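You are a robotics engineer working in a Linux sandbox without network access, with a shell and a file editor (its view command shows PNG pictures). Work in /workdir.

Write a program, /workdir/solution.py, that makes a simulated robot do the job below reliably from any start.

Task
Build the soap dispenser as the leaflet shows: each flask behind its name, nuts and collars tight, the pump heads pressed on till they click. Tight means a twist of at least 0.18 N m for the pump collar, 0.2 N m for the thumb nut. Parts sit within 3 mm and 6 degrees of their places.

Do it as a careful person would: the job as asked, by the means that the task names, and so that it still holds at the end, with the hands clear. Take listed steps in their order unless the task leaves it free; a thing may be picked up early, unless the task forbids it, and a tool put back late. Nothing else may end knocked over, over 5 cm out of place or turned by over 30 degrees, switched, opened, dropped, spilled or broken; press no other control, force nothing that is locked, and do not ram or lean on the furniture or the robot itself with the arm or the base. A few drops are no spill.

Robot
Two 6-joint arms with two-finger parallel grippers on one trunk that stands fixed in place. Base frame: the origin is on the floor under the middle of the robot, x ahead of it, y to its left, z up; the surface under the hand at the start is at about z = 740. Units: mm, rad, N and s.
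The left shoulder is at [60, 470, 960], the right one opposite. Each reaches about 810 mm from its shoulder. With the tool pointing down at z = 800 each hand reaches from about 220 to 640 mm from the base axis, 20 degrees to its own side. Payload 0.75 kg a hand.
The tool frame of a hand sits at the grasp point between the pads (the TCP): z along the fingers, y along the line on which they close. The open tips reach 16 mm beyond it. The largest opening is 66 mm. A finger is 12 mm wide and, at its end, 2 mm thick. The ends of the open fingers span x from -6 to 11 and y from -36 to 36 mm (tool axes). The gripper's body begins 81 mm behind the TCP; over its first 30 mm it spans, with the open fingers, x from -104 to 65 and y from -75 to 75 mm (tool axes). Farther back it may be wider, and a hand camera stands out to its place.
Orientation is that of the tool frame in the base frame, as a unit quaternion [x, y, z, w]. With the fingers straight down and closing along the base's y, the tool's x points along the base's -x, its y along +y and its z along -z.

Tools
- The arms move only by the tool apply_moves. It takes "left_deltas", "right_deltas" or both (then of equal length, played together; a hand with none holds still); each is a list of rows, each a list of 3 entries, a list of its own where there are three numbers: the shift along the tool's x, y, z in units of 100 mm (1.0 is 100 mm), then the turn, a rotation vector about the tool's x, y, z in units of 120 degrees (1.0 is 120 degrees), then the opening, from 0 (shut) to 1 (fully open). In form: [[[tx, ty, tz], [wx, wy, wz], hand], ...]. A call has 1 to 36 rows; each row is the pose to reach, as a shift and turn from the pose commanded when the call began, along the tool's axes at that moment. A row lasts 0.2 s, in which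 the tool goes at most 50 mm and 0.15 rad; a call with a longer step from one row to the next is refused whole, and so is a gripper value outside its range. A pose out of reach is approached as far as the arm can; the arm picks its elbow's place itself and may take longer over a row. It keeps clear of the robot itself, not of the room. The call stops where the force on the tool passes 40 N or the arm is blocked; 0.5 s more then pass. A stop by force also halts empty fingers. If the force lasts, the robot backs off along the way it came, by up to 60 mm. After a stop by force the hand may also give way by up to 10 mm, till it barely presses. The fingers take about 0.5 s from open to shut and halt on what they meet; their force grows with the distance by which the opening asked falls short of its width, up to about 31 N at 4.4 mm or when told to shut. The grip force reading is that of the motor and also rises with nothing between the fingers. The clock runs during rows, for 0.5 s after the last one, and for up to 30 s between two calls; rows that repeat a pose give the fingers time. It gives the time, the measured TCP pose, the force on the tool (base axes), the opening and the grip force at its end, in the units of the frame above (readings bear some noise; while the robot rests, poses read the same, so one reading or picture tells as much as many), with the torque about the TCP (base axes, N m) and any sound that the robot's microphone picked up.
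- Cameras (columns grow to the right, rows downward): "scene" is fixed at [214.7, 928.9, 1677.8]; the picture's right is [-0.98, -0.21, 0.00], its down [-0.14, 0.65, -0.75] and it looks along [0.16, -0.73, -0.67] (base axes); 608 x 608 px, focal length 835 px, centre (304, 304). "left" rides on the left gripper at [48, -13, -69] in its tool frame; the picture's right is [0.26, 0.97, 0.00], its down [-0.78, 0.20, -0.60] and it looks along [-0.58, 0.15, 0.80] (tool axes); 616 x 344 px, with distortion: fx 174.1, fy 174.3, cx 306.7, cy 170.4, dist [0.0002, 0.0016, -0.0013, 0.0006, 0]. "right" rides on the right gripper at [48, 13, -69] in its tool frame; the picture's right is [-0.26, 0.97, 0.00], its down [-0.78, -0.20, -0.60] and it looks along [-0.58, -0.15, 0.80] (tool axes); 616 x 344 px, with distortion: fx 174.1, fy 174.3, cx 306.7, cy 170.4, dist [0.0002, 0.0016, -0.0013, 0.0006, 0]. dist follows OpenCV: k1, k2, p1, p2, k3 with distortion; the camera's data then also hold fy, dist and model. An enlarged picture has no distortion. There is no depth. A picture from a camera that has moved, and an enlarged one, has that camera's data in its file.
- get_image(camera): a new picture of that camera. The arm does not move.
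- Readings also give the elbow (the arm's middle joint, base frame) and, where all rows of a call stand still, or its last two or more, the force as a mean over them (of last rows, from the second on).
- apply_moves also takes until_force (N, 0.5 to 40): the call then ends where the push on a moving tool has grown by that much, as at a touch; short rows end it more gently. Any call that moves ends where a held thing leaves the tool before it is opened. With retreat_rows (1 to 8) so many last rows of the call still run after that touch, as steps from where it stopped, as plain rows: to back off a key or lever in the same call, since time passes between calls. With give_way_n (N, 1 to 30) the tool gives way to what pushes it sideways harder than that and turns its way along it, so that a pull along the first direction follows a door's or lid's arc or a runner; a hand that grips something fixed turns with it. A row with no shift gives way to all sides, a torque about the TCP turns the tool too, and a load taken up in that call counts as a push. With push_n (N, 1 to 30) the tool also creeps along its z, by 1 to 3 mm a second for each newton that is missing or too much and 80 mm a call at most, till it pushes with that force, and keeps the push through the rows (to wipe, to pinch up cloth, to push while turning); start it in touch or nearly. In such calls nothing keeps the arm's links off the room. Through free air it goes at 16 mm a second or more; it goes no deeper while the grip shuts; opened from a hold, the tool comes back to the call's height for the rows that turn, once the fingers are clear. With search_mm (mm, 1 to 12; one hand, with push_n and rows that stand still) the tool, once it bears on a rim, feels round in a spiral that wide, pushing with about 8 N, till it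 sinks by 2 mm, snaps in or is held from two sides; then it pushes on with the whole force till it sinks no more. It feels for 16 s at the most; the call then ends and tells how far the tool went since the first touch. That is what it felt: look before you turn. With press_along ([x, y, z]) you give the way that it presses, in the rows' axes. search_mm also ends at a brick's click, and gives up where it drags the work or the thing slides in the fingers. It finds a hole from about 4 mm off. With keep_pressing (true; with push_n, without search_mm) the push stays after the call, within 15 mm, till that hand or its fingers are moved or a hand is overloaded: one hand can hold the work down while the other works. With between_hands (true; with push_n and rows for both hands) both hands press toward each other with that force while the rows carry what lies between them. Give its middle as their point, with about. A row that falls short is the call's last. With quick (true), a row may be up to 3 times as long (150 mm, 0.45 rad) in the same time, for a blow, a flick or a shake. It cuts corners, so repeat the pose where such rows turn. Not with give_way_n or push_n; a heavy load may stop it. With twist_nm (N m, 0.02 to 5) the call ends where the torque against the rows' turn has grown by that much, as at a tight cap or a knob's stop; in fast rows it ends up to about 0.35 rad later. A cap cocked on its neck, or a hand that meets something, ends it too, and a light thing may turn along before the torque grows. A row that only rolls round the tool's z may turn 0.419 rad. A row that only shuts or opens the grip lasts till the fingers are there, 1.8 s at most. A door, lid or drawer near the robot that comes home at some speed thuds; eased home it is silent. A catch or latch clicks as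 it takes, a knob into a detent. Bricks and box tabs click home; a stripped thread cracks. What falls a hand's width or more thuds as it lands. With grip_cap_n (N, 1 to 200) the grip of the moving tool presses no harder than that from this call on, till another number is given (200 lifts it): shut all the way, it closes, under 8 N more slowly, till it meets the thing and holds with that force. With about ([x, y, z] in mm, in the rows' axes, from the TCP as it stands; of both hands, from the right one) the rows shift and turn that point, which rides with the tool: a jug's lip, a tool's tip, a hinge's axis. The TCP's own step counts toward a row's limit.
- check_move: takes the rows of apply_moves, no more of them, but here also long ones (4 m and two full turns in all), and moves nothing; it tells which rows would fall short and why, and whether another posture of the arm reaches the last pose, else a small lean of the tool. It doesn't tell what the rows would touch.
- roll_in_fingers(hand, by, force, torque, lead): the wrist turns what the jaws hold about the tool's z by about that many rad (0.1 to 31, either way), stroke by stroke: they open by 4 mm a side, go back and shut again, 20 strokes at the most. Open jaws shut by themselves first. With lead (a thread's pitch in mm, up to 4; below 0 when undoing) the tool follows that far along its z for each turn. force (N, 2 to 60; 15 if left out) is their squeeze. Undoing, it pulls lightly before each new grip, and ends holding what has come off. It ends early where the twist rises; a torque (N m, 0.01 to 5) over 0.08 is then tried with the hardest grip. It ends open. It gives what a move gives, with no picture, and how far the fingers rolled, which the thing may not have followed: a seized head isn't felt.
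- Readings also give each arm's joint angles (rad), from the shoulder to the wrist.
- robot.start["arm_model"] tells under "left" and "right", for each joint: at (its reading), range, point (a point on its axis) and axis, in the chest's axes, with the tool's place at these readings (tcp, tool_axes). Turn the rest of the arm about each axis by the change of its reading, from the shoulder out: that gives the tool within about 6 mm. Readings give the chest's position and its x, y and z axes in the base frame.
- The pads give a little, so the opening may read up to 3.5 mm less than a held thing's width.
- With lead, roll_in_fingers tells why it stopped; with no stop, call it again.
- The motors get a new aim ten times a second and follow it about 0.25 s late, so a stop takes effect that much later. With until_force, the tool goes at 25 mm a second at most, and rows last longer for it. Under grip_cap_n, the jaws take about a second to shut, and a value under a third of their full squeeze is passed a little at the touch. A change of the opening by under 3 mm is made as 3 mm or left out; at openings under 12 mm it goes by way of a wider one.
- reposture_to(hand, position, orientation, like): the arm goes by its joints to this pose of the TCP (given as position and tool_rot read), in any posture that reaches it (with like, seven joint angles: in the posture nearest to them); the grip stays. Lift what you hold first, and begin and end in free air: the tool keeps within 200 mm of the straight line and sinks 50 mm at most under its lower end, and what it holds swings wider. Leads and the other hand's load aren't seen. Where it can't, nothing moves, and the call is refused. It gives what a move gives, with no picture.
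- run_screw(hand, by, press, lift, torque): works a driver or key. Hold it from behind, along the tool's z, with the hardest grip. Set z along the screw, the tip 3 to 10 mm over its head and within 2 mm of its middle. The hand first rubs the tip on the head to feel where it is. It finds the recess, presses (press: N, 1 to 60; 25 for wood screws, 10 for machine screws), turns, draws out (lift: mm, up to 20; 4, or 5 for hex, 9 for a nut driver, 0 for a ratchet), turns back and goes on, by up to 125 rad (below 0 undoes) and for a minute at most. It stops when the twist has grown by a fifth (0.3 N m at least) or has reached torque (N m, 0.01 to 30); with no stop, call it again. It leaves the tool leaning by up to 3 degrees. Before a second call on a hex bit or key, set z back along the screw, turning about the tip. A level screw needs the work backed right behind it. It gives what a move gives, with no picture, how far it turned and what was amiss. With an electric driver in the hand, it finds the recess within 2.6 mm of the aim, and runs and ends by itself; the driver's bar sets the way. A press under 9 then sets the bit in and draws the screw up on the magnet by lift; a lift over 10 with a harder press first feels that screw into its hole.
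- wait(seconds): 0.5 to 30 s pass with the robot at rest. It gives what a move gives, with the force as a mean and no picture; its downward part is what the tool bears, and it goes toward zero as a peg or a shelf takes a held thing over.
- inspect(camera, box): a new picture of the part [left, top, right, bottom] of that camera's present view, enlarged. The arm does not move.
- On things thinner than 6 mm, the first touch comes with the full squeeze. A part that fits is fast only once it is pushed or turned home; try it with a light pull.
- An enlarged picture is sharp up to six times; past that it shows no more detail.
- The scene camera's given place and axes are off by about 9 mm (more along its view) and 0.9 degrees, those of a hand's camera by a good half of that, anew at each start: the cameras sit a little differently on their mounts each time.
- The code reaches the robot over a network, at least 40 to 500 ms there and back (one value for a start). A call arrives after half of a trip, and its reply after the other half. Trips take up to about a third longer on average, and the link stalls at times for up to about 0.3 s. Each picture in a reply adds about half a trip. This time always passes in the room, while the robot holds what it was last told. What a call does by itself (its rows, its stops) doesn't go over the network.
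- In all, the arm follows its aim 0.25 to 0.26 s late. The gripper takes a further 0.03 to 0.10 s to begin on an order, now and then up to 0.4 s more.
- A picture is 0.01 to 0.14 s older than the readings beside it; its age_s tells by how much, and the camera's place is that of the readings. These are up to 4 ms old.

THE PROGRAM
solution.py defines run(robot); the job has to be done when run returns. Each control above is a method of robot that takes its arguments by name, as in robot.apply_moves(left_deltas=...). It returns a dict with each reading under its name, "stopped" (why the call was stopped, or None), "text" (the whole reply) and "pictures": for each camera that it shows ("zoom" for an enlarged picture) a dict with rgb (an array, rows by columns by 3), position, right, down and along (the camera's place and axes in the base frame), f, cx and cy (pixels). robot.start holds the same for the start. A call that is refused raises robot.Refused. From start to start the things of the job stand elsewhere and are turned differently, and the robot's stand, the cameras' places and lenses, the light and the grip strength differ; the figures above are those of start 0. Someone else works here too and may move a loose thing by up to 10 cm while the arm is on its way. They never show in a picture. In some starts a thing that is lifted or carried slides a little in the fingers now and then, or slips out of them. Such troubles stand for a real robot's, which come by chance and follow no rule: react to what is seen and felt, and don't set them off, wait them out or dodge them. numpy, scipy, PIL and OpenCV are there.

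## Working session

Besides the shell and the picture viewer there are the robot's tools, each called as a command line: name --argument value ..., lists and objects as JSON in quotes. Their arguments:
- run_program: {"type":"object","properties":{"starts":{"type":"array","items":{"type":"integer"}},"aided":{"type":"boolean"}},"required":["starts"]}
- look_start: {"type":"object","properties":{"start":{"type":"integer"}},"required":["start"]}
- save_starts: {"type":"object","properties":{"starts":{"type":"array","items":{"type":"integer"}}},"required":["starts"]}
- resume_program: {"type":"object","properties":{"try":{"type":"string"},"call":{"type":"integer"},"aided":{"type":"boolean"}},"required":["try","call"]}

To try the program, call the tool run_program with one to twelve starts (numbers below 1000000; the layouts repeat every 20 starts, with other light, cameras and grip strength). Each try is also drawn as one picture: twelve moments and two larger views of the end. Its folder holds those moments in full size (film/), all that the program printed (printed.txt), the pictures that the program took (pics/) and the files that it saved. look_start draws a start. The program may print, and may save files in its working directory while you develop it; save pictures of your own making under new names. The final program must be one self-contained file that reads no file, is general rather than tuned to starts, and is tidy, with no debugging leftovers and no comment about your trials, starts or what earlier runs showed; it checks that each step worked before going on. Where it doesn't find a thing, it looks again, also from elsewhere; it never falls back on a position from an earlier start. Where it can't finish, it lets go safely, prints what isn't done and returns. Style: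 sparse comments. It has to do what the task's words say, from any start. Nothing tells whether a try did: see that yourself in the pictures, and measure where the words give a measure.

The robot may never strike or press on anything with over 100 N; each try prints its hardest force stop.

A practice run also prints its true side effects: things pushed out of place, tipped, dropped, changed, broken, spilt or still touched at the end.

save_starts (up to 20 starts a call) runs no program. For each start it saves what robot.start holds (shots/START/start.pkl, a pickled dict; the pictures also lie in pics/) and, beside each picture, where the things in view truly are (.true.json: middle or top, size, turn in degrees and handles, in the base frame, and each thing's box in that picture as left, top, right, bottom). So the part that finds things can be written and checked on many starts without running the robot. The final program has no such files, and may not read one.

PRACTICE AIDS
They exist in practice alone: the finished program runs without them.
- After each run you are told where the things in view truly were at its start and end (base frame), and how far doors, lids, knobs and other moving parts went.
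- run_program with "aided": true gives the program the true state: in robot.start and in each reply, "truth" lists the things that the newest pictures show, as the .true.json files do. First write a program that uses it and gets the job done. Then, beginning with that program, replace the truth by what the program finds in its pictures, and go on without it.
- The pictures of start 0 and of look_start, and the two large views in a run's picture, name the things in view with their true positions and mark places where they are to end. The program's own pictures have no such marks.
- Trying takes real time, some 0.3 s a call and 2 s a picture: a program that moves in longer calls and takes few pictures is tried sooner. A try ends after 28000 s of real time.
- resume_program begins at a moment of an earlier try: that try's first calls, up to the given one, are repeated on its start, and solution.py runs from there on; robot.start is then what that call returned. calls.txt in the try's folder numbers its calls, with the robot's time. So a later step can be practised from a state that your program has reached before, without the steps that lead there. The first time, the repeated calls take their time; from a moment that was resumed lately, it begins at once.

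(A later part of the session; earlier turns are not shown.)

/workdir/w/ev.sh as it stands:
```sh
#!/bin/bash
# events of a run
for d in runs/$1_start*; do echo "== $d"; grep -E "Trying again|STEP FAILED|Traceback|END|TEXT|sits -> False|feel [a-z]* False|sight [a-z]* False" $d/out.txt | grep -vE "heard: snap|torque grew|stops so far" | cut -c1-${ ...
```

run_program --starts '[64,65,66,67,68,69,70,71,72,73,74,75]'

```text
start 64: the program ran to its end; ended at 1756 s after 1421 calls; force stops 0; side effects: none; picture: runs/023_start64/film.png
truly, at the start (base frame, mm): shampoo flask middle [457.0, 222.0, 809.0], turned -92.0 degrees; pump insert middle [571.0, -163.0, 821.0], turned -87.0 degrees; body wash flask middle [544.0, 276.0, 809.0], turned -86.0 degrees; pump insert middle [574.0, -218.0, 821.0], turned -87.0 degrees; lotion flask middle [465.0, 301.0, 809.0], turned 12.0 degrees; pump insert middle [577.0, -273.0, 821.0], turned -87.0 degrees; locking yoke middle [322.0, 15.0, 766.0], turned -87.0 degrees; drip tray middle [374.0, 204.0, 761.0], turned 92.0 degrees; pump collar middle [486.0, -157.0, 760.0], turned -87.0 degrees; pump head middle [405.0, -161.0, 763.0], turned -87.0 degrees; pump collar middle [471.0, -217.0, 760.0], turned -26.0 degrees; pump head middle [408.0, -224.0, 763.0], turned -87.0 degrees; pump collar middle [492.0, -283.0, 760.0], turned -87.0 degrees; pump head middle [411.0, -287.0, 763.0], turned -87.0 degrees; thumb nut middle [332.0, -185.0, 758.0], turned -87.0 degrees; thumb nut middle [335.0, -255.0, 758.0], turned -87.0 degrees
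truly, at the end (base frame, mm): shampoo flask middle [526.0, 85.0, 821.0], turned 3.0 degrees; pump insert middle [531.0, -34.0, 843.0], turned -95.0 degrees; body wash flask middle [529.0, 25.0, 821.0], turned -87.0 degrees; pump insert middle [530.0, 25.0, 843.0], turned -112.0 degrees; lotion flask middle [532.0, -34.0, 821.0], turned 91.0 degrees; pump insert middle [526.0, 84.0, 843.0], turned -122.0 degrees; locking yoke middle [529.0, 25.0, 857.0], turned -87.0 degrees; drip tray middle [470.0, 23.0, 773.0], turned -87.0 degrees; pump collar middle [526.0, 85.0, 875.0], turned -157.0 degrees; pump head middle [520.0, -35.0, 909.0], turned -87.0 degrees; pump collar middle [532.0, -34.0, 875.0], turned 31.0 degrees; pump head middle [516.0, 84.0, 909.0], turned -88.0 degrees; pump collar middle [529.0, 25.0, 875.0], turned 34.0 degrees; pump head middle [519.0, 25.0, 909.0], turned -88.0 degrees; thumb nut middle [523.0, 135.0, 866.0], turned -116.0 degrees; thumb nut middle [534.0, -85.0, 866.0], turned 114.0 degrees

start 65: the program ran to its end; ended at 2261 s after 1590 calls; force stops 0; side effects: none; picture: runs/023_start65/film.png
truly, at the start (base frame, mm): shampoo flask middle [526.0, 183.0, 809.0], turned -100.0 degrees; pump insert middle [590.0, -213.0, 821.0], turned -95.0 degrees; body wash flask middle [620.0, 226.0, 809.0], turned -94.0 degrees; pump insert middle [586.0, -268.0, 821.0], turned -95.0 degrees; lotion flask middle [549.0, 283.0, 809.0], turned -118.0 degrees; pump insert middle [581.0, -323.0, 821.0], turned -95.0 degrees; locking yoke middle [366.0, -5.0, 766.0], turned -95.0 degrees; drip tray middle [425.0, 231.0, 761.0], turned -95.0 degrees; pump collar middle [506.0, -196.0, 760.0], turned -95.0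 degrees; pump head middle [425.0, -190.0, 763.0], turned -95.0 degrees; pump collar middle [501.0, -259.0, 760.0], turned -95.0 degrees; pump head middle [421.0, -253.0, 763.0], turned -95.0 degrees; pump collar middle [496.0, -322.0, 760.0], turned -95.0 degrees; pump head middle [416.0, -316.0, 763.0], turned -95.0 degrees; thumb nut middle [369.0, -194.0, 758.0], turned 92.0 degrees; thumb nut middle [356.0, -271.0, 758.0], turned -99.0 degrees
truly, at the end (base frame, mm): shampoo flask middle [577.0, 39.0, 821.0], turned 176.0 degrees; pump insert middle [572.0, -20.0, 843.0], turned -23.0 degrees; body wash flask middle [572.0, -20.0, 821.0], turned -95.0 degrees; pump insert middle [567.0, -80.0, 843.0], turned -55.0 degrees; lotion flask middle [567.0, -80.0, 821.0], turned 175.0 degrees; pump insert middle [577.0, 40.0, 843.0], turned -151.0 degrees; locking yoke middle [573.0, -21.0, 857.0], turned -94.0 degrees; drip tray middle [512.0, -16.0, 773.0], turned 86.0 degrees; pump collar middle [567.0, -80.0, 875.0], turned -44.0 degrees; pump head middle [561.0, -20.0, 909.0], turned -92.0 degrees; pump collar middle [577.0, 39.0, 875.0], turned -153.0 degrees; pump head middle [556.0, -79.0, 909.0], turned -93.0 degrees; pump collar middle [572.0, -20.0, 875.0], turned 17.0 degrees; pump head middle [566.0, 40.0, 909.0], turned -93.0 degrees; thumb nut middle [563.0, -130.0, 866.0], turned -73.0 degrees; thumb nut middle [580.0, 90.0, 866.0], turned -53.0 degrees

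start 66: the program ran to its end; ended at 1645 s after 1275 calls; force stops 0; side effects: none; picture: runs/023_start66/film.png
truly, at the start (base frame, mm): shampoo flask middle [463.0, 190.0, 809.0], turned -66.0 degrees; pump insert middle [513.0, -197.0, 821.0], turned -96.0 degrees; body wash flask middle [557.0, 241.0, 809.0], turned -95.0 degrees; pump insert middle [507.0, -251.0, 821.0], turned -96.0 degrees; lotion flask middle [472.0, 291.0, 809.0], turned -89.0 degrees; pump insert middle [501.0, -306.0, 821.0], turned -96.0 degrees; locking yoke middle [296.0, 19.0, 766.0], turned -96.0 degrees; drip tray middle [380.0, 228.0, 761.0], turned -94.0 degrees; pump collar middle [430.0, -177.0, 760.0], turned -96.0 degrees; pump head middle [367.0, -172.0, 763.0], turned -75.0 degrees; pump collar middle [423.0, -240.0, 760.0], turned -96.0 degrees; pump head middle [342.0, -231.0, 763.0], turned -96.0 degrees; pump collar middle [415.0, -303.0, 760.0], turned -96.0 degrees; pump head middle [335.0, -294.0, 763.0], turned -96.0 degrees; thumb nut middle [267.0, -194.0, 758.0], turned -93.0 degrees; thumb nut middle [265.0, -249.0, 758.0], turned -96.0 degrees
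truly, at the end (base frame, mm): shampoo flask middle [509.0, 55.0, 821.0], turned 173.0 degrees; pump insert middle [502.0, -3.0, 843.0], turned -3.0 degrees; body wash flask middle [502.0, -3.0, 821.0], turned 173.0 degrees; pump insert middle [495.0, -63.0, 843.0], turned 16.0 degrees; lotion flask middle [496.0, -63.0, 821.0], turned 83.0 degrees; pump insert middle [509.0, 56.0, 843.0], turned -152.0 degrees; locking yoke middle [502.0, -4.0, 857.0], turned -96.0 degrees; drip tray middle [443.0, 3.0, 773.0], turned -96.0 degrees; pump collar middle [496.0, -63.0, 875.0], turned -41.0 degrees; pump head middle [485.0, -62.0, 909.0], turned -96.0 degrees; pump collar middle [502.0, -3.0, 875.0], turned -12.0 degrees; pump head middle [491.0, -2.0, 909.0], turned -97.0 degrees; pump collar middle [509.0, 55.0, 875.0], turned 14.0 degrees; pump head middle [498.0, 57.0, 909.0], turned -96.0 degrees; thumb nut middle [490.0, -113.0, 866.0], turned 122.0 degrees

start 67: the program ran to its end; ended at 110 s after 93 calls; force stops 0; side effects: dispenser tray is still touched; picture: runs/023_start67/film.png
truly, at the start (base frame, mm): shampoo flask middle [484.0, 226.0, 809.0], turned 19.0 degrees; pump insert middle [607.0, -146.0, 821.0], turned -88.0 degrees; body wash flask middle [591.0, 294.0, 809.0], turned -87.0 degrees; pump insert middle [609.0, -201.0, 821.0], turned -88.0 degrees; lotion flask middle [500.0, 331.0, 809.0], turned -81.0 degrees; pump insert middle [610.0, -256.0, 821.0], turned -88.0 degrees; locking yoke middle [362.0, 38.0, 766.0], turned -88.0 degrees; drip tray middle [340.0, 270.0, 761.0], turned -112.0 degrees; pump collar middle [522.0, -138.0, 760.0], turned -88.0 degrees; pump head middle [427.0, -144.0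, 763.0], turned -161.0 degrees; pump collar middle [524.0, -201.0, 760.0], turned -88.0 degrees; pump head middle [443.0, -203.0, 763.0], turned -88.0 degrees; pump collar middle [512.0, -273.0, 760.0], turned 142.0 degrees; pump head middle [445.0, -266.0, 763.0], turned -88.0 degrees; thumb nut middle [353.0, -172.0, 758.0], turned -81.0 degrees; thumb nut middle [370.0, -232.0, 758.0], turned -88.0 degrees
truly, at the end (base frame, mm): shampoo flask middle [484.0, 226.0, 809.0], turned 19.0 degrees; pump insert middle [607.0, -146.0, 821.0], turned -88.0 degrees; body wash flask middle [591.0, 294.0, 809.0], turned -87.0 degrees; pump insert middle [609.0, -201.0, 821.0], turned -88.0 degrees; lotion flask middle [500.0, 331.0, 809.0], turned -81.0 degrees; pump insert middle [610.0, -256.0, 821.0], turned -88.0 degrees; locking yoke middle [362.0, 38.0, 766.0], turned -88.0 degrees; drip tray middle [343.0, 276.0, 794.0], turned -112.0 degrees; pump collar middle [522.0, -138.0, 760.0], turned -88.0 degrees; pump head middle [427.0, -144.0, 763.0], turned -161.0 degrees; pump collar middle [524.0, -201.0, 760.0], turned -88.0 degrees; pump head middle [443.0, -203.0, 763.0], turned -88.0 degrees; pump collar middle [512.0, -273.0, 760.0], turned 142.0 degrees; pump head middle [445.0, -266.0, 763.0], turned -88.0 degrees; thumb nut middle [353.0, -172.0, 758.0], turned -81.0 degrees; thumb nut middle [370.0, -232.0, 758.0], turned -88.0 degrees

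start 68: the program ran to its end; ended at 1414 s after 1070 calls; force stops 0; side effects: none; picture: runs/023_start68/film.png
truly, at the start (base frame, mm): shampoo flask middle [469.0, 301.0, 809.0], turned -95.0 degrees; pump insert middle [564.0, -89.0, 821.0], turned -90.0 degrees; body wash flask middle [559.0, 351.0, 809.0], turned -89.0 degrees; pump insert middle [564.0, -144.0, 821.0], turned -90.0 degrees; lotion flask middle [469.0, 391.0, 809.0], turned -83.0 degrees; pump insert middle [564.0, -199.0, 821.0], turned -90.0 degrees; locking yoke middle [324.0, 101.0, 766.0], turned -90.0 degrees; drip tray middle [315.0, 334.0, 761.0], turned 71.0 degrees; pump collar middle [482.0, -92.0, 760.0], turned -104.0 degrees; pump head middle [398.0, -79.0, 763.0], turned -90.0 degrees; pump collar middle [494.0, -154.0, 760.0], turned 158.0 degrees; pump head middle [388.0, -151.0, 763.0], turned 156.0 degrees; pump collar middle [479.0, -205.0, 760.0], turned -90.0 degrees; pump head middle [398.0, -205.0, 763.0], turned -90.0 degrees; thumb nut middle [324.0, -99.0, 758.0], turned -90.0 degrees; thumb nut middle [324.0, -169.0, 758.0], turned -90.0 degrees
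truly, at the end (base frame, mm): shampoo flask middle [530.0, 161.0, 821.0], turned 89.0 degrees; pump insert middle [530.0, 161.0, 843.0], turned -15.0 degrees; body wash flask middle [530.0, 101.0, 821.0], turned -92.0 degrees; pump insert middle [530.0, 42.0, 843.0], turned -121.0 degrees; lotion flask middle [531.0, 42.0, 821.0], turned 91.0 degrees; pump insert middle [530.0, 101.0, 843.0], turned 175.0 degrees; locking yoke middle [531.0, 100.0, 857.0], turned 90.0 degrees; drip tray middle [471.0, 102.0, 773.0], turned -90.0 degrees; pump collar middle [530.0, 101.0, 875.0], turned 176.0 degrees; pump head middle [399.0, -79.0, 763.0], turned -90.0 degrees; pump collar middle [544.0, -128.0, 760.0], turned 160.0 degrees; pump head middle [389.0, -151.0, 763.0], turned 156.0 degrees; pump collar middle [530.0, 161.0, 875.0], turned -122.0 degrees; pump head middle [399.0, -205.0, 763.0], turned -90.0 degrees; thumb nut middle [531.0, 211.0, 866.0], turned -56.0 degrees; thumb nut middle [530.0, -9.0, 866.0], turned 115.0 degrees

start 69: the program ran to its end; ended at 1895 s after 1472 calls; force stops 0; side effects: none; picture: runs/023_start69/film.png
truly, at the start (base frame, mm): shampoo flask middle [522.0, 260.0, 809.0], turned -98.0 degrees; pump insert middle [595.0, -135.0, 821.0], turned -93.0 degrees; body wash flask middle [615.0, 305.0, 809.0], turned -92.0 degrees; pump insert middle [591.0, -189.0, 821.0], turned -93.0 degrees; lotion flask middle [527.0, 350.0, 809.0], turned -86.0 degrees; pump insert middle [588.0, -244.0, 821.0], turned -93.0 degrees; locking yoke middle [366.0, 69.0, 766.0], turned -93.0 degrees; drip tray middle [373.0, 291.0, 761.0], turned 64.0 degrees; pump collar middle [510.0, -120.0, 760.0], turned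 -93.0 degrees; pump head middle [430.0, -115.0, 763.0], turned -93.0 degrees; pump collar middle [507.0, -183.0, 760.0], turned -93.0 degrees; pump head middle [425.0, -172.0, 763.0], turned 63.0 degrees; pump collar middle [518.0, -243.0, 760.0], turned 80.0 degrees; pump head middle [423.0, -241.0, 763.0], turned -93.0 degrees; thumb nut middle [350.0, -112.0, 758.0], turned -62.0 degrees; thumb nut middle [350.0, -201.0, 758.0], turned -93.0 degrees
truly, at the end (base frame, mm): shampoo flask middle [576.0, 117.0, 821.0], turned -5.0 degrees; pump insert middle [576.0, 116.0, 843.0], turned -77.0 degrees; body wash flask middle [573.0, 57.0, 821.0], turned -95.0 degrees; pump insert middle [573.0, 57.0, 843.0], turned -10.0 degrees; lotion flask middle [570.0, -2.0, 821.0], turned -4.0 degrees; pump insert middle [570.0, -3.0, 843.0], turned -2.0 degrees; locking yoke middle [573.0, 58.0, 857.0], turned -93.0 degrees; drip tray middle [513.0, 61.0, 773.0], turned -93.0 degrees; pump collar middle [576.0, 117.0, 875.0], turned -153.0 degrees; pump head middle [562.0, 57.0, 909.0], turned -93.0 degrees; pump collar middle [573.0, 57.0, 875.0], turned -135.0 degrees; pump head middle [559.0, -2.0, 909.0], turned -92.0 degrees; pump collar middle [570.0, -2.0, 875.0], turned 169.0 degrees; pump head middle [566.0, 117.0, 909.0], turned -93.0 degrees; thumb nut middle [579.0, 167.0, 866.0], turned -40.0 degrees; thumb nut middle [566.0, -53.0, 866.0], turned 53.0 degrees

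start 70: the program ran to its end; ended at 1723 s after 1319 calls; force stops 0; side effects: none; picture: runs/023_start70/film.png
truly, at the start (base frame, mm): shampoo flask middle [471.0, 259.0, 809.0], turned -95.0 degrees; pump insert middle [563.0, -132.0, 821.0], turned -90.0 degrees; body wash flask middle [561.0, 308.0, 809.0], turned -89.0 degrees; pump insert middle [563.0, -187.0, 821.0], turned -90.0 degrees; lotion flask middle [472.0, 349.0, 809.0], turned -83.0 degrees; pump insert middle [563.0, -242.0, 821.0], turned -90.0 degrees; locking yoke middle [325.0, 60.0, 766.0], turned -90.0 degrees; drip tray middle [366.0, 299.0, 761.0], turned -90.0 degrees; pump collar middle [478.0, -122.0, 760.0], turned -90.0 degrees; pump head middle [398.0, -121.0, 763.0], turned -90.0 degrees; pump collar middle [495.0, -194.0, 760.0], turned 50.0 degrees; pump head middle [397.0, -184.0, 763.0], turned -90.0 degrees; pump collar middle [487.0, -258.0, 760.0], turned -73.0 degrees; pump head middle [397.0, -247.0, 763.0], turned -90.0 degrees; thumb nut middle [323.0, -140.0, 758.0], turned -90.0 degrees; thumb nut middle [335.0, -206.0, 758.0], turned -119.0 degrees
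truly, at the end (base frame, mm): shampoo flask middle [532.0, 117.0, 821.0], turned -1.0 degrees; pump insert middle [532.0, 58.0, 843.0], turned -45.0 degrees; body wash flask middle [531.0, 57.0, 821.0], turned -91.0 degrees; pump insert middle [530.0, -1.0, 843.0], turned -45.0 degrees; lotion flask middle [530.0, -2.0, 821.0], turned -2.0 degrees; pump insert middle [532.0, 118.0, 843.0], turned -142.0 degrees; locking yoke middle [531.0, 57.0, 857.0], turned 90.0 degrees; drip tray middle [473.0, 59.0, 773.0], turned -90.0 degrees; pump collar middle [532.0, 117.0, 875.0], turned -168.0 degrees; pump head middle [521.0, 58.0, 909.0], turned -90.0 degrees; pump collar middle [531.0, 57.0, 875.0], turned 114.0 degrees; pump head middle [522.0, 118.0, 909.0], turned -90.0 degrees; pump collar middle [530.0, -2.0, 875.0], turned 19.0 degrees; pump head middle [519.0, -1.0, 909.0], turned -90.0 degrees; thumb nut middle [530.0, -52.0, 866.0], turned 74.0 degrees

start 71: the program ran to its end; ended at 2065 s after 1485 calls; force stops 0; side effects: none; picture: runs/023_start71/film.png
truly, at the start (base frame, mm): shampoo flask middle [505.0, 208.0, 809.0], turned -99.0 degrees; pump insert middle [571.0, -188.0, 821.0], turned -94.0 degrees; body wash flask middle [599.0, 252.0, 809.0], turned -93.0 degrees; pump insert middle [567.0, -243.0, 821.0], turned -94.0 degrees; lotion flask middle [512.0, 298.0, 809.0], turned -87.0 degrees; pump insert middle [563.0, -297.0, 821.0], turned -94.0 degrees; locking yoke middle [346.0, 19.0, 766.0], turned -94.0 degrees; drip tray middle [403.0, 256.0, 761.0], turned -94.0 degrees; pump collar middle [496.0, -185.0, 760.0], turned 16.0 degrees; pump head middle [406.0, -168.0, 763.0], turned 40.0 degrees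; pump collar middle [483.0, -234.0, 760.0], turned -94.0 degrees; pump head middle [402.0, -228.0, 763.0], turned -94.0 degrees; pump collar middle [478.0, -297.0, 760.0], turned -94.0 degrees; pump head middle [391.0, -305.0, 763.0], turned -44.0 degrees; thumb nut middle [312.0, -163.0, 758.0], turned 74.0 degrees; thumb nut middle [310.0, -263.0, 758.0], turned 145.0 degrees
truly, at the end (base frame, mm): shampoo flask middle [559.0, 63.0, 821.0], turned -5.0 degrees; pump insert middle [554.0, 5.0, 843.0], turned -8.0 degrees; body wash flask middle [554.0, 4.0, 821.0], turned -95.0 degrees; pump insert middle [548.0, -56.0, 843.0], turned -17.0 degrees; lotion flask middle [549.0, -56.0, 821.0], turned -5.0 degrees; pump insert middle [558.0, 63.0, 843.0], turned -128.0 degrees; locking yoke middle [554.0, 4.0, 857.0], turned -95.0 degrees; drip tray middle [495.0, 9.0, 773.0], turned -94.0 degrees; pump collar middle [549.0, -56.0, 875.0], turned 54.0 degrees; pump head middle [543.0, 5.0, 909.0], turned -93.0 degrees; pump collar middle [559.0, 63.0, 875.0], turned 135.0 degrees; pump head middle [537.0, -55.0, 909.0], turned -93.0 degrees; pump collar middle [554.0, 4.0, 875.0], turned 5.0 degrees; pump head middle [548.0, 63.0, 909.0], turned -94.0 degrees; thumb nut middle [562.0, 113.0, 866.0], turned 97.0 degrees; thumb nut middle [544.0, -106.0, 866.0], turned -72.0 degrees

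start 72: the program ran to its end; ended at 1960 s after 1232 calls; force stops 0; side effects: none; picture: runs/023_start72/film.png
truly, at the start (base frame, mm): shampoo flask middle [450.0, 159.0, 809.0], turned -99.0 degrees; pump insert middle [517.0, -236.0, 821.0], turned -94.0 degrees; body wash flask middle [544.0, 203.0, 809.0], turned -93.0 degrees; pump insert middle [513.0, -291.0, 821.0], turned -94.0 degrees; lotion flask middle [474.0, 262.0, 809.0], turned 102.0 degrees; pump insert middle [509.0, -346.0, 821.0], turned -94.0 degrees; locking yoke middle [291.0, -30.0, 766.0], turned -94.0 degrees; drip tray middle [348.0, 207.0, 761.0], turned -94.0 degrees; pump collar middle [433.0, -220.0, 760.0], turned -94.0 degrees; pump head middle [352.0, -215.0, 763.0], turned -94.0 degrees; pump collar middle [428.0, -283.0, 760.0], turned -94.0 degrees; pump head middle [348.0, -277.0, 763.0], turned -94.0 degrees; pump collar middle [424.0, -346.0, 760.0], turned -94.0 degrees; pump head middle [343.0, -340.0, 763.0], turned -94.0 degrees; thumb nut middle [277.0, -229.0, 758.0], turned -94.0 degrees; thumb nut middle [272.0, -299.0, 758.0], turned -94.0 degrees
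truly, at the end (base frame, mm): shampoo flask middle [503.0, 15.0, 821.0], turned -4.0 degrees; pump insert middle [498.0, -44.0, 843.0], turned -55.0 degrees; body wash flask middle [498.0, -44.0, 821.0], turned -96.0 degrees; pump insert middle [493.0, -105.0, 843.0], turned 39.0 degrees; lotion flask middle [493.0, -104.0, 821.0], turned 175.0 degrees; pump insert middle [503.0, 14.0, 843.0], turned 31.0 degrees; locking yoke middle [498.0, -44.0, 857.0], turned -94.0 degrees; drip tray middle [438.0, -40.0, 773.0], turned -94.0 degrees; pump collar middle [493.0, -104.0, 875.0], turned -33.0 degrees; pump head middle [488.0, -43.0, 909.0], turned -94.0 degrees; pump collar middle [498.0, -44.0, 875.0], turned -3.0 degrees; pump head middle [492.0, 15.0, 909.0], turned -94.0 degrees; pump collar middle [503.0, 15.0, 875.0], turned 12.0 degrees; pump head middle [482.0, -104.0, 909.0], turned -94.0 degrees; thumb nut middle [506.0, 65.0, 866.0], turned 136.0 degrees; thumb nut middle [489.0, -154.0, 866.0], turned 64.0 degrees

start 73: the program ran to its end; ended at 1882 s after 1401 calls; force stops 0; side effects: none; picture: runs/023_start73/film.png
truly, at the start (base frame, mm): shampoo flask middle [487.0, 230.0, 809.0], turned -149.0 degrees; pump insert middle [554.0, -188.0, 821.0], turned -97.0 degrees; body wash flask middle [599.0, 250.0, 809.0], turned -96.0 degrees; pump insert middle [548.0, -243.0, 821.0], turned -97.0 degrees; lotion flask middle [514.0, 300.0, 809.0], turned -90.0 degrees; pump insert middle [542.0, -297.0, 821.0], turned -97.0 degrees; locking yoke middle [337.0, 28.0, 766.0], turned -97.0 degrees; drip tray middle [373.0, 275.0, 761.0], turned 82.0 degrees; pump collar middle [471.0, -169.0, 760.0], turned -97.0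 degrees; pump head middle [391.0, -159.0, 763.0], turned -97.0 degrees; pump collar middle [464.0, -231.0, 760.0], turned -97.0 degrees; pump head middle [403.0, -230.0, 763.0], turned -114.0 degrees; pump collar middle [441.0, -294.0, 760.0], turned -106.0 degrees; pump head middle [376.0, -285.0, 763.0], turned -97.0 degrees; thumb nut middle [315.0, -171.0, 758.0], turned -97.0 degrees; thumb nut middle [322.0, -250.0, 758.0], turned 89.0 degrees
truly, at the end (base frame, mm): shampoo flask middle [551.0, 64.0, 821.0], turned 83.0 degrees; pump insert middle [544.0, 5.0, 843.0], turned -6.0 degrees; body wash flask middle [544.0, 5.0, 821.0], turned -95.0 degrees; pump insert middle [537.0, -55.0, 843.0], turned -112.0 degrees; lotion flask middle [537.0, -55.0, 821.0], turned 172.0 degrees; locking yoke middle [544.0, 4.0, 857.0], turned -97.0 degrees; drip tray middle [485.0, 12.0, 773.0], turned 83.0 degrees; pump collar middle [544.0, 5.0, 875.0], turned 4.0 degrees; pump head middle [533.0, 6.0, 909.0], turned -97.0 degrees; pump collar middle [551.0, 64.0, 875.0], turned -177.0 degrees; pump head middle [527.0, -53.0, 909.0], turned -97.0 degrees; pump collar middle [537.0, -55.0, 875.0], turned -46.0 degrees; pump head middle [541.0, 64.0, 909.0], turned -97.0 degrees; thumb nut middle [557.0, 114.0, 866.0], turned -83.0 degrees; thumb nut middle [531.0, -105.0, 866.0], turned -115.0 degrees

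start 74: the program ran to its end; ended at 1757 s after 1327 calls; force stops 0; side effects: none; picture: runs/023_start74/film.png
truly, at the start (base frame, mm): shampoo flask middle [435.0, 222.0, 809.0], turned -88.0 degrees; pump insert middle [574.0, -154.0, 821.0], turned -83.0 degrees; body wash flask middle [505.0, 271.0, 809.0], turned -39.0 degrees; pump insert middle [580.0, -209.0, 821.0], turned -83.0 degrees; lotion flask middle [425.0, 312.0, 809.0], turned -76.0 degrees; pump insert middle [586.0, -264.0, 821.0], turned -83.0 degrees; locking yoke middle [314.0, 7.0, 766.0], turned -83.0 degrees; drip tray middle [326.0, 250.0, 761.0], turned -83.0 degrees; pump collar middle [488.0, -154.0, 760.0], turned -83.0 degrees; pump head middle [408.0, -163.0, 763.0], turned -83.0 degrees; pump collar middle [495.0, -217.0, 760.0], turned -83.0 degrees; pump head middle [433.0, -208.0, 763.0], turned 78.0 degrees; pump collar middle [502.0, -279.0, 760.0], turned -83.0 degrees; pump head middle [422.0, -289.0, 763.0], turned -83.0 degrees; thumb nut middle [336.0, -192.0, 758.0], turned -83.0 degrees; thumb nut middle [344.0, -261.0, 758.0], turned -83.0 degrees
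truly, at the end (base frame, mm): shampoo flask middle [513.0, 89.0, 821.0], turned 96.0 degrees; pump insert middle [525.0, -30.0, 843.0], turned -79.0 degrees; body wash flask middle [519.0, 30.0, 821.0], turned -174.0 degrees; pump insert middle [519.0, 31.0, 843.0], turned -101.0 degrees; lotion flask middle [525.0, -30.0, 821.0], turned 97.0 degrees; pump insert middle [513.0, 89.0, 843.0], turned -135.0 degrees; locking yoke middle [518.0, 30.0, 857.0], turned -83.0 degrees; drip tray middle [461.0, 23.0, 773.0], turned -83.0 degrees; pump collar middle [525.0, -30.0, 875.0], turned -33.0 degrees; pump head middle [514.0, -31.0, 909.0], turned -83.0 degrees; pump collar middle [513.0, 89.0, 875.0], turned -141.0 degrees; pump head middle [508.0, 29.0, 909.0], turned -82.0 degrees; pump collar middle [519.0, 30.0, 875.0], turned -174.0 degrees; pump head middle [502.0, 88.0, 909.0], turned -84.0 degrees; thumb nut middle [506.0, 139.0, 866.0], turned -116.0 degrees; thumb nut middle [530.0, -80.0, 866.0], turned 80.0 degrees

start 75: the program ran to its end; ended at 1705 s after 1273 calls; force stops 0; side effects: none; picture: runs/023_start75/film.png
truly, at the start (base frame, mm): shampoo flask middle [486.0, 207.0, 809.0], turned -91.0 degrees; pump insert middle [531.0, -170.0, 821.0], turned -96.0 degrees; body wash flask middle [573.0, 268.0, 809.0], turned -95.0 degrees; pump insert middle [525.0, -225.0, 821.0], turned -96.0 degrees; lotion flask middle [488.0, 317.0, 809.0], turned -89.0 degrees; pump insert middle [519.0, -280.0, 821.0], turned -96.0 degrees; locking yoke middle [313.0, 45.0, 766.0], turned -96.0 degrees; drip tray middle [329.0, 273.0, 761.0], turned 76.0 degrees; pump collar middle [453.0, -167.0, 760.0], turned -98.0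 degrees; pump head middle [367.0, -142.0, 763.0], turned -96.0 degrees; pump collar middle [440.0, -214.0, 760.0], turned -96.0 degrees; pump head middle [360.0, -205.0, 763.0], turned -96.0 degrees; pump collar middle [423.0, -290.0, 760.0], turned -177.0 degrees; pump head middle [353.0, -268.0, 763.0], turned -96.0 degrees; thumb nut middle [291.0, -154.0, 758.0], turned -96.0 degrees; thumb nut middle [283.0, -224.0, 758.0], turned -96.0 degrees
truly, at the end (base frame, mm): shampoo flask middle [525.0, 81.0, 821.0], turned 173.0 degrees; pump insert middle [518.0, 22.0, 843.0], turned 6.0 degrees; body wash flask middle [518.0, 21.0, 821.0], turned -97.0 degrees; pump insert middle [512.0, -37.0, 843.0], turned -112.0 degrees; lotion flask middle [512.0, -37.0, 821.0], turned 83.0 degrees; pump insert middle [525.0, 81.0, 843.0], turned -150.0 degrees; locking yoke middle [519.0, 21.0, 857.0], turned -96.0 degrees; drip tray middle [459.0, 28.0, 773.0], turned -96.0 degrees; pump collar middle [525.0, 81.0, 875.0], turned 140.0 degrees; pump head middle [507.0, 23.0, 909.0], turned -96.0 degrees; pump collar middle [512.0, -37.0, 875.0], turned -2.0 degrees; pump head middle [501.0, -36.0, 909.0], turned -96.0 degrees; pump collar middle [518.0, 21.0, 875.0], turned -67.0 degrees; pump head middle [514.0, 82.0, 909.0], turned -96.0 degrees; thumb nut middle [506.0, -87.0, 866.0], turned 112.0 degrees
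```

```bash
cd /workdir && cp -r src src_023; tail -32 runs/023_start67/out.txt | cut -c1-220; w/ev.sh 023 120 14
```

```text
[73 84s]   sight left True B 0.99/264 0.0 -0.2 0.6 | -0.1 -0.0 -0.0 
[73 84s]   sight left True S 0.97/501 0.0 0.1 0.0 | 0.0 -0.0 0.1 | slid 0.4 0.2 0.2
[73 84s]   match tray 0.41/86 3.3 0.1 1.5 -0.0 -2.6 -0.0 @ -57.7 -1.5 804.3
[73 84s]   match tray 0.41/88 5.4 0.2 1.6 -0.0 -2.2 -0.0 @ -57.7 -1.5 804.3
[73 84s] Trying again: the tray has slipped
[73 84s] back_off 
[78 89s]   sight left True B 0.99/265 0.1 0.1 0.0 | 0.0 -0.0 -0.0 
[78 89s]   sight left True S 0.96/498 -0.1 -0.1 -0.2 | 0.0 0.0 -0.0 | slid 0.4 0.2 0.2
[78 89s]   match tray 0.38/78 3.2 0.1 2.0 0.0 -3.4 -0.0 @ -56.8 -1.4 804.3
[78 89s]   match tray 0.39/83 5.2 0.1 1.8 -0.0 -3.5 0.0 @ -56.8 -1.4 804.3
[78 89s] Trying again: the tray has slipped
[78 89s] back_off 
[83 94s]   sight left True B 0.98/262 0.0 -0.1 0.2 | -0.0 -0.0 -0.0 
[83 94s]   sight left True S 0.96/499 -0.1 0.0 -0.1 | 0.0 0.0 0.0 | slid 0.4 0.2 0.3
[83 94s]   match tray 0.42/87 2.8 0.1 1.9 -0.0 -1.8 0.0 @ -57.7 -0.6 803.9
[83 94s]   match tray 0.43/90 2.9 0.2 2.1 -0.0 -1.7 0.0 @ -57.7 -0.6 803.9
[83 94s] Trying again: the tray has slipped
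[83 94s] back_off 
[88 100s]   sight left True B 0.98/262 0.3 0.1 -0.3 | -0.0 -0.1 -0.0 
[88 100s]   sight left True S 0.96/498 -0.3 -0.4 -0.3 | -0.0 0.0 -0.0 | slid 0.3 0.1 0.3
[88 100s]   match tray 0.44/92 3.0 0.1 1.9 -0.0 -1.6 0.0 @ -57.7 -0.8 803.7
[88 100s]   match tray 0.31/66 7.3 0.1 0.4 -0.0 -6.8 -0.0 @ -57.7 -0.8 803.7
[88 100s] Trying again: the tray has slipped
[88 100s] STEP FAILED set_tray the tray did not go into its place
[88 100s] back_off 
[90 103s] put_back TEXT
[93 109s]   sight left True B 0.99/78 -0.6 -0.0 0.2 | -0.1 0.3 0.5 
[93 109s]   sight left True S 0.89/48 0.4 0.2 0.2 | -0.0 -0.0 -0.1 | slid 0.4 0.1 0.2
[93 109s]   match tray 0.30/53 -3.2 -0.1 0.5 0.0 2.9 0.0 @ -233.1 205.0 791.1
[93 109s]   match tray 0.33/53 -4.1 -0.1 0.8 0.0 3.7 -0.0 @ -233.1 205.0 791.1
[93 109s] The hands are not clear: the tray has slipped
[93 109s] END real 145 moves 89 pics 33
== runs/023_start64
[31 31s]   sight left False S 0.59/129 0.0 0.0 0.0 | 0.0 0.0 0.0 | slid 0.0 0.0 0.0
[71 72s]   sight left False B 0.73/45 0.0 0.0 0.0 | 0.0 0.0 -0.0 
[176 170s]   sight left False S 0.00/0 0.0 0.0 0.0 | 0.0 -0.0 -0.0 | slid 0.1 -1.3 -0.3
[182 176s]   sight left False S 1.00/4 0.0 0.0 0.0 | 0.0 0.0 -0.0 | slid 0.2 -0.8 -0.2
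[224 212s]   sight left False S 0.76/26 0.0 0.0 0.0 | 0.0 0.0 -0.0 | slid 0.1 -0.9 -0.4
[261 263s]   sight left False SL 0.00/0 0.0 0.0 0.0 | 0.0 0.0 -0.0 | slid 1.0 -1.0 0.1
[264 265s]   sight left False SL 0.00/0 0.0 0.0 0.0 | -0.0 -0.0 0.0 | slid 1.0 -1.1 0.1
[414 515s]   sight right False S 0.00/0 0.0 0.0 0.0 | -0.0 -0.0 -0.0 | slid 0.5 -0.7 0.3
[417 517s]   sight right False S 0.00/0 0.0 0.0 0.0 | 0.0 -0.0 -0.0 | slid 0.5 -0.7 0.3
[597 791s]   sight right False B 0.88/30 0.0 0.0 0.0 | 0.0 -0.0 -0.0 
[597 791s]   sight right False S 0.00/0 0.0 0.0 0.0 | 0.0 -0.0 -0.0 | slid -0.6 -0.1 -0.0
[603 796s]   sight right False B 0.94/31 0.0 0.0 0.0 | -0.0 0.0 -0.0 
[603 796s]   sight right False S 0.00/0 0.0 0.0 0.0 | -0.0 0.0 -0.0 | slid -1.3 -0.4 0.2
[654 839s]   sight right False S 0.77/71 0.0 0.0 0.0 | -0.0 0.0 -0.0 | slid -1.2 -0.8 0.2
== runs/023_start65
[38 50s]   sight left False S 0.00/0 0.0 0.0 0.0 | -0.0 0.0 -0.0 | slid 0.0 0.0 0.0
[41 52s]   sight left False S 0.00/0 0.0 0.0 0.0 | 0.0 0.0 0.0 | slid 0.0 0.0 0.0
[113 145s]   sight left False S 0.00/0 0.0 0.0 0.0 | 0.0 0.0 0.0 | slid -0.1 0.9 -0.1
[116 147s]   sight left False S 0.68/30 0.0 0.0 0.0 | 0.0 0.0 -0.0 | slid -0.1 0.8 -0.1
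[155 190s]   sight left False B 0.75/58 0.0 0.0 0.0 | -0.0 0.0 0.0 
[158 193s]   sight left False B 0.79/65 0.0 0.0 0.0 | 0.0 0.0 0.0 
[200 241s]   sight left False B 0.76/68 0.0 0.0 0.0 | -0.0 -0.0 0.0 
[200 241s]   sight left False S 0.86/32 0.0 0.0 0.0 | -0.0 -0.0 0.0 | slid 0.2 0.1 -0.1
[301 354s]   sight right False S 0.90/18 0.0 0.0 0.0 | 0.0 0.0 0.0 | slid 0.8 0.1 -0.1
[321 375s]   sight right False S 0.59/139 0.0 0.0 0.0 | -0.0 0.0 0.0 | slid 0.7 0.2 -0.5
[324 383s]   sight right False S 0.00/0 0.0 0.0 0.0 | 0.0 0.0 -0.0 | slid 0.7 0.1 -0.5
[327 385s]   sight right False S 0.00/0 0.0 0.0 0.0 | 0.0 -0.0 0.0 | slid 0.7 0.2 -0.5
[336 394s]   sight right False SL 0.00/0 0.0 0.0 0.0 | -0.0 0.0 0.0 | slid 0.6 0.1 -0.5
[339 396s]   sight right False SL 0.00/0 0.0 0.0 0.0 | -0.0 -0.0 -0.0 | slid 0.7 0.1 -0.5
== runs/023_start66
[38 41s]   sight left False S 0.72/53 0.0 0.0 0.0 | -0.0 0.0 0.0 | slid -0.0 -0.1 0.0
[76 77s]   sight left False S 0.00/0 0.0 0.0 0.0 | 0.0 0.0 0.0 | slid -0.3 0.7 0.1
[79 79s]   sight left False S 0.00/0 0.0 0.0 0.0 | -0.0 0.0 -0.0 | slid -0.3 0.6 0.1
[121 117s]   sight left False S 0.00/0 0.0 0.0 0.0 | -0.0 0.0 -0.0 | slid -0.3 0.7 0.1
[124 119s]   sight left False B 0.97/34 0.0 0.0 0.0 | -0.0 -0.0 -0.0 
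[124 119s]   sight left False S 0.00/0 0.0 0.0 0.0 | -0.0 -0.0 -0.0 | slid -0.3 0.7 0.1
[163 159s]   sight left False S 0.00/0 0.0 0.0 0.0 | -0.0 0.0 -0.0 | slid 0.1 0.3 -0.1
[166 161s]   sight left False S 0.00/0 0.0 0.0 0.0 | 0.0 -0.0 -0.0 | slid 0.1 0.3 -0.1
[265 260s]    TEXT left hand out of reach, approached as far as the arm can: row 1 (row 1: the arm would meet the robot'
[265 260s] Trying again: the left arm was stopped: out of reach
[276 268s] Trying again: the fingers missed the nut
[294 284s]   sight left False B 0.67/53 0.0 0.0 0.0 | 0.0 0.0 0.0 
[297 286s]   sight left False B 0.64/55 0.0 0.0 0.0 | 0.0 -0.0 0.0 
[312 297s]   sight left False B 0.66/52 0.0 0.0 0.0 | 0.0 -0.0 -0.0 
== runs/023_start67
[50 61s] Trying again: the tray has slipped
[58 68s] Trying again: the tray has slipped
[63 74s] Trying again: the tray has slipped
[68 79s] Trying again: the tray has slipped
[73 84s] Trying again: the tray has slipped
[78 89s] Trying again: the tray has slipped
[83 94s] Trying again: the tray has slipped
[88 100s] Trying again: the tray has slipped
[88 100s] STEP FAILED set_tray the tray did not go into its place
[90 103s] put_back TEXT
[93 109s] END real 145 moves 89 pics 33
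== runs/023_start68
[41 43s]   sight left False B 1.00/12 0.0 0.0 0.0 | 0.0 0.0 -0.0 
[76 82s]   sight left False S 0.00/0 0.0 0.0 0.0 | 0.0 0.0 0.0 | slid -0.4 0.7 0.0
[79 84s]   sight left False S 0.00/0 0.0 0.0 0.0 | 0.0 -0.0 -0.0 | slid -0.4 0.7 0.0
[119 122s]   sight left False B 0.78/60 0.0 0.0 0.0 | 0.0 0.0 -0.0 
[160 164s]   sight left False S 0.00/0 0.0 0.0 0.0 | -0.0 -0.0 0.0 | slid 0.3 -0.0 -0.1
[163 166s]   sight left False S 0.00/0 0.0 0.0 0.0 | -0.0 -0.0 0.0 | slid 0.3 -0.0 -0.1
[218 228s]   sight left False S 0.93/28 0.0 0.0 0.0 | 0.0 0.0 -0.0 | slid 0.5 -0.6 -0.1
[253 266s]   sight left False SL 0.00/0 0.0 0.0 0.0 | 0.0 0.0 -0.0 | slid 1.4 -1.8 -0.1
[256 268s]   sight left False SL 0.00/0 0.0 0.0 0.0 | -0.0 -0.0 -0.0 | slid 1.3 -1.7 -0.1
[404 516s]   sight right False S 0.00/0 0.0 0.0 0.0 | 0.0 -0.0 0.0 | slid 0.8 -2.2 -0.2
[407 518s]   sight right False S 0.00/0 0.0 0.0 0.0 | 0.0 -0.0 0.0 | slid 0.8 -2.2 -0.2
[569 781s]    TEXT stopped in row 15 (right hand): the held thing left the tool; the commanded pose is now the measured 
[569 781s] Trying again: the right arm was stopped: stopped in row 15 (right hand): the held thing left the tool; the co
[600 816s]   sight left False SL 0.00/0 0.0 0.0 0.0 | -0.0 -0.0 0.0 | slid -0.4 -0.8 0.1
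== runs/023_start69
[220 204s]   sight left False S 0.00/0 0.0 0.0 0.0 | -0.0 0.0 -0.0 | slid 0.0 -0.0 0.0
[223 206s]   sight left False S 0.00/0 0.0 0.0 0.0 | 0.0 0.0 -0.0 | slid 0.0 -0.0 0.0
[226 209s]   sight left False S 0.91/21 0.0 0.0 0.0 | -0.0 -0.0 -0.0 | slid 0.0 -0.0 0.0
[266 270s]   sight left False B 0.69/79 0.0 0.0 0.0 | -0.0 -0.0 -0.0 
[438 561s]   sight right False S 0.00/0 0.0 0.0 0.0 | -0.0 0.0 0.0 | slid 0.5 -0.8 -0.2
[441 563s]   sight right False S 0.00/0 0.0 0.0 0.0 | -0.0 -0.0 0.0 | slid 0.5 -0.8 -0.2
[610 842s]   sight right False S 0.93/13 0.0 0.0 0.0 | -0.0 0.0 0.0 | slid -0.8 -0.8 0.1
[712 935s]   sight right False S 0.00/0 0.0 0.0 0.0 | -0.0 0.0 -0.0 | slid -0.9 -0.2 0.3
[715 937s]   sight right False S 0.00/0 0.0 0.0 0.0 | -0.0 -0.0 -0.0 | slid -0.9 -0.2 0.3
[725 948s]   sight right False S 0.75/3 0.0 0.0 0.0 | -0.0 -0.0 0.0 | slid -0.8 -0.2 0.3
[731 954s]   sight right False B 0.97/34 0.0 0.0 0.0 | -0.0 0.0 -0.0 
[731 954s]   sight right False S 0.92/11 0.0 0.0 0.0 | -0.0 0.0 -0.0 | slid -0.6 -0.1 -0.0
[765 980s]   sight right False S 0.00/0 0.0 0.0 0.0 | 0.0 -0.0 0.0 | slid -0.9 -0.8 0.1
[768 982s]   sight right False S 0.00/0 0.0 0.0 0.0 | -0.0 0.0 0.0 | slid -1.0 -0.8 0.1
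== runs/023_start70
[38 38s]   sight left False S 0.67/29 0.0 0.0 0.0 | 0.0 0.0 -0.0 | slid 0.1 0.0 -0.0
[41 40s]   sight left False S 0.71/29 0.0 0.0 0.0 | 0.0 0.0 -0.0 | slid 0.1 0.0 -0.0
[181 172s]   sight left False S 1.00/11 0.0 0.0 0.0 | 0.0 0.0 0.0 | slid 0.1 -1.5 -0.0
[239 238s]   sight left False S 0.77/33 0.0 0.0 0.0 | -0.0 -0.0 -0.0 | slid 0.1 -0.6 0.1
[265 271s]   sight left False SL 0.69/64 0.0 0.0 0.0 | -0.0 -0.0 0.0 | slid -0.0 -0.1 -0.3
[268 273s]   sight left False SL 0.58/35 0.0 0.0 0.0 | 0.0 0.0 0.0 | slid -0.1 -0.1 -0.3
[417 526s]   sight right False S 0.00/0 0.0 0.0 0.0 | 0.0 -0.0 0.0 | slid -0.6 -0.2 -0.3
[420 528s]   sight right False S 0.00/0 0.0 0.0 0.0 | -0.0 0.0 0.0 | slid -0.6 -0.2 -0.3
[573 785s]   sight right False B 0.78/75 0.0 0.0 0.0 | -0.0 -0.0 0.0 
[592 808s]   sight right False B 0.00/0 0.0 0.0 0.0 | 0.0 -0.0 0.0 
[592 808s]   sight right False S 0.00/0 0.0 0.0 0.0 | 0.0 -0.0 0.0 | slid -0.1 0.7 0.2
[595 810s]   sight right False B 0.00/0 0.0 0.0 0.0 | 0.0 0.0 -0.0 
[595 810s]   sight right False S 0.00/0 0.0 0.0 0.0 | 0.0 0.0 -0.0 | slid -0.1 0.7 0.2
[598 814s]   sight right False B 0.00/0 0.0 0.0 0.0 | -0.0 -0.0 0.0 
== runs/023_start71
[38 48s]   sight left False S 0.78/43 0.0 0.0 0.0 | 0.0 0.0 -0.0 | slid 0.1 0.0 -0.0
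[41 51s]   sight left False S 0.66/33 0.0 0.0 0.0 | -0.0 0.0 -0.0 | slid 0.1 0.0 -0.0
[188 230s]   feel flask False |-0.4 -1.2 48.0 f3|-0.5 -0.4 41.8 f3|-0.1 -0.7 39.2 f4|1.0 0.7 36.9 f3|1.3 1.1 34.0 f2|2.5
[241 306s]   sight right False S 1.00/2 0.0 0.0 0.0 | -0.0 -0.0 0.0 | slid 0.7 1.4 0.2
[247 312s]   sight right False S 0.89/24 0.0 0.0 0.0 | -0.0 -0.0 0.0 | slid 0.8 0.9 0.1
[270 335s]   sight right False S 0.54/118 0.0 0.0 0.0 | 0.0 0.0 0.0 | slid 0.3 0.5 -0.2
[282 353s]   sight left False SL 0.53/8 0.0 0.0 0.0 | 0.0 -0.0 -0.0 | slid 0.3 0.6 -0.2
[285 356s]   sight left False SL 1.00/4 0.0 0.0 0.0 | -0.0 0.0 -0.0 | slid 0.3 0.6 -0.2
[458 645s]   sight right False SL 0.59/134 0.0 0.0 0.0 | -0.0 0.0 -0.0 | slid -0.8 0.2 0.1
[461 651s]   sight right False SL 0.00/0 0.0 0.0 0.0 | -0.0 0.0 0.0 | slid -0.8 0.1 0.1
[464 654s]   sight right False SL 0.00/0 0.0 0.0 0.0 | -0.0 -0.0 -0.0 | slid -0.7 0.1 0.1
[626 943s]   sight right False S 1.00/2 0.0 0.0 0.0 | 0.0 -0.0 -0.0 | slid -1.4 0.6 0.3
[629 946s]   sight right False S 0.67/34 0.0 0.0 0.0 | 0.0 0.0 0.0 | slid -1.4 0.6 0.3
[632 950s]   sight right False S 0.00/0 0.0 0.0 0.0 | 0.0 0.0 0.0 | slid -1.4 0.6 0.3
== runs/023_start72
[38 52s]   sight left False S 0.66/35 0.0 0.0 0.0 | 0.0 0.0 -0.0 | slid 0.0 0.0 0.0
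[41 55s]   sight left False S 0.69/31 0.0 0.0 0.0 | -0.0 -0.0 -0.0 | slid 0.0 0.0 0.0
[178 225s]   sight left False S 1.00/6 0.0 0.0 0.0 | -0.0 -0.0 0.0 | slid 0.0 -0.5 0.0
[181 228s]   sight left False B 0.79/69 0.0 0.0 0.0 | 0.0 -0.0 0.0 
[257 322s]   sight right False S 0.56/147 0.0 0.0 0.0 | -0.0 0.0 0.0 | slid 0.6 1.0 -0.4
[260 330s]   sight right False B 0.75/78 0.0 0.0 0.0 | -0.0 -0.0 -0.0 
[260 330s]   sight right False S 0.00/0 0.0 0.0 0.0 | -0.0 -0.0 -0.0 | slid 0.6 1.0 -0.4
[263 334s]   sight right False S 0.00/0 0.0 0.0 0.0 | -0.0 0.0 0.0 | slid 0.5 1.1 -0.4
[263 334s] Trying again: the nut is not where it was
[268 344s]   sight right False S 0.60/138 0.0 0.0 0.0 | -0.0 0.0 -0.0 | slid 0.3 0.5 -0.4
[272 353s]   sight right False B 0.76/75 0.0 0.0 0.0 | 0.0 -0.0 -0.0 
[272 353s]   sight right False S 0.00/0 0.0 0.0 0.0 | 0.0 -0.0 -0.0 | slid 0.3 0.5 -0.4
[275 356s]   sight right False S 0.00/0 0.0 0.0 0.0 | -0.0 0.0 0.0 | slid 0.3 0.6 -0.4
[428 661s]   sight right False SL 0.57/158 0.0 0.0 0.0 | 0.0 0.0 -0.0 | slid -0.5 -0.3 -0.3
== runs/023_start73
[38 46s]   sight left False S 1.00/1 0.0 0.0 0.0 | -0.0 -0.0 -0.0 | slid 0.0 -0.1 -0.0
[41 48s]   sight left False S 0.00/0 0.0 0.0 0.0 | 0.0 -0.0 0.0 | slid 0.0 -0.1 -0.0
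[72 80s]   sight left False B 0.78/66 0.0 0.0 0.0 | 0.0 0.0 -0.0 
[78 89s]   sight left False S 0.00/0 0.0 0.0 0.0 | -0.0 0.0 -0.0 | slid 0.2 0.5 -0.1
[81 91s]   sight left False S 0.00/0 0.0 0.0 0.0 | -0.0 -0.0 -0.0 | slid 0.2 0.5 -0.1
[166 181s]   sight left False S 0.00/0 0.0 0.0 0.0 | 0.0 0.0 0.0 | slid 0.0 0.2 -0.1
[169 183s]   sight left False S 0.00/0 0.0 0.0 0.0 | 0.0 -0.0 0.0 | slid 0.0 0.3 -0.1
[222 243s]   sight right False S 0.90/28 0.0 0.0 0.0 | -0.0 0.0 -0.0 | slid 0.3 0.3 0.0
[245 270s]   sight right False S 0.60/148 0.0 0.0 0.0 | 0.0 -0.0 0.0 | slid -0.2 0.5 -0.1
[260 290s]   sight left False S 0.73/35 0.0 0.0 0.0 | -0.0 -0.0 -0.0 | slid 0.5 -0.1 0.2
[424 559s]   sight right False S 0.00/0 0.0 0.0 0.0 | 0.0 -0.0 0.0 | slid -0.2 -0.2 -0.4
[427 561s]   sight right False S 0.00/0 0.0 0.0 0.0 | 0.0 -0.0 0.0 | slid -0.2 -0.2 -0.4
[586 839s]   sight right False B 0.92/24 0.0 0.0 0.0 | -0.0 0.0 0.0 
[586 839s]   sight right False S 0.00/0 0.0 0.0 0.0 | -0.0 0.0 0.0 | slid -1.3 0.6 0.4
== runs/023_start74
[38 41s]   sight left False S 0.78/29 0.0 0.0 0.0 | -0.0 -0.0 0.0 | slid -0.1 -0.1 0.0
[41 43s]   sight left False S 0.70/28 0.0 0.0 0.0 | -0.0 0.0 -0.0 | slid -0.1 -0.1 0.0
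[83 84s]   sight left False S 0.00/0 0.0 0.0 0.0 | 0.0 0.0 -0.0 | slid -0.2 1.2 0.0
[86 86s]   sight left False S 0.00/0 0.0 0.0 0.0 | 0.0 -0.0 0.0 | slid -0.2 1.2 0.0
[125 126s]   sight left False S 0.00/0 0.0 0.0 0.0 | -0.0 -0.0 -0.0 | slid 0.1 1.2 0.0
[128 128s]   sight left False S 0.00/0 0.0 0.0 0.0 | 0.0 0.0 -0.0 | slid 0.1 1.2 0.0
[169 171s]   sight left False B 0.68/50 0.0 0.0 0.0 | 0.0 0.0 0.0 
[169 171s]   sight left False S 0.00/0 0.0 0.0 0.0 | 0.0 0.0 0.0 | slid 0.2 -0.1 0.1
[172 173s]   sight left False B 0.77/56 0.0 0.0 0.0 | -0.0 0.0 0.0 
[172 173s]   sight left False S 0.00/0 0.0 0.0 0.0 | -0.0 0.0 0.0 | slid 0.2 -0.1 0.1
[181 188s]   sight left False S 1.00/16 0.0 0.0 0.0 | -0.0 0.0 0.0 | slid 0.2 -0.1 0.1
[271 297s]   sight left False SL 0.00/0 0.0 0.0 0.0 | 0.0 0.0 -0.0 | slid 1.7 -1.0 -0.2
[274 299s]   sight left False SL 0.00/0 0.0 0.0 0.0 | 0.0 0.0 -0.0 | slid 1.7 -1.0 -0.2
[421 558s]   sight right False S 0.00/0 0.0 0.0 0.0 | 0.0 -0.0 0.0 | slid 0.8 -1.4 -0.4
== runs/023_start75
[38 44s]   sight left False S 0.00/0 0.0 0.0 0.0 | 0.0 -0.0 -0.0 | slid -0.0 -0.1 -0.0
[41 46s]   sight left False B 0.96/26 0.0 0.0 0.0 | -0.0 -0.0 -0.0 
[41 46s]   sight left False S 0.00/0 0.0 0.0 0.0 | -0.0 -0.0 -0.0 | slid -0.0 -0.1 -0.0
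[78 86s]   sight left False S 0.00/0 0.0 0.0 0.0 | 0.0 0.0 0.0 | slid -0.3 0.6 0.0
[81 88s]   sight left False S 0.00/0 0.0 0.0 0.0 | -0.0 0.0 0.0 | slid -0.3 0.6 0.0
[167 173s]   sight left False S 0.00/0 0.0 0.0 0.0 | -0.0 -0.0 -0.0 | slid 0.1 -0.0 -0.0
[170 175s]   sight left False S 0.00/0 0.0 0.0 0.0 | 0.0 0.0 -0.0 | slid 0.1 -0.0 -0.0
[223 229s]   sight left False S 0.89/33 0.0 0.0 0.0 | 0.0 -0.0 -0.0 | slid -0.2 -0.4 -0.1
[226 231s]   sight left False S 0.74/70 0.0 0.0 0.0 | -0.0 -0.0 -0.0 | slid -0.2 -0.4 -0.1
[229 235s]   sight left False S 0.82/28 0.0 0.0 0.0 | -0.0 -0.0 0.0 | slid -0.2 -0.4 -0.1
[417 555s]   sight right False S 0.00/0 0.0 0.0 0.0 | 0.0 -0.0 -0.0 | slid 1.4 -1.0 -0.4
[420 557s]   sight right False SL 0.00/0 0.0 0.0 0.0 | -0.0 -0.0 -0.0 | slid 1.4 -1.0 -0.4
[578 821s]   sight right False B 1.00/27 0.0 0.0 0.0 | -0.0 -0.0 -0.0 
[578 821s]   sight right False S 0.00/0 0.0 0.0 0.0 | -0.0 -0.0 -0.0 | slid 0.7 0.2 -0.1
```

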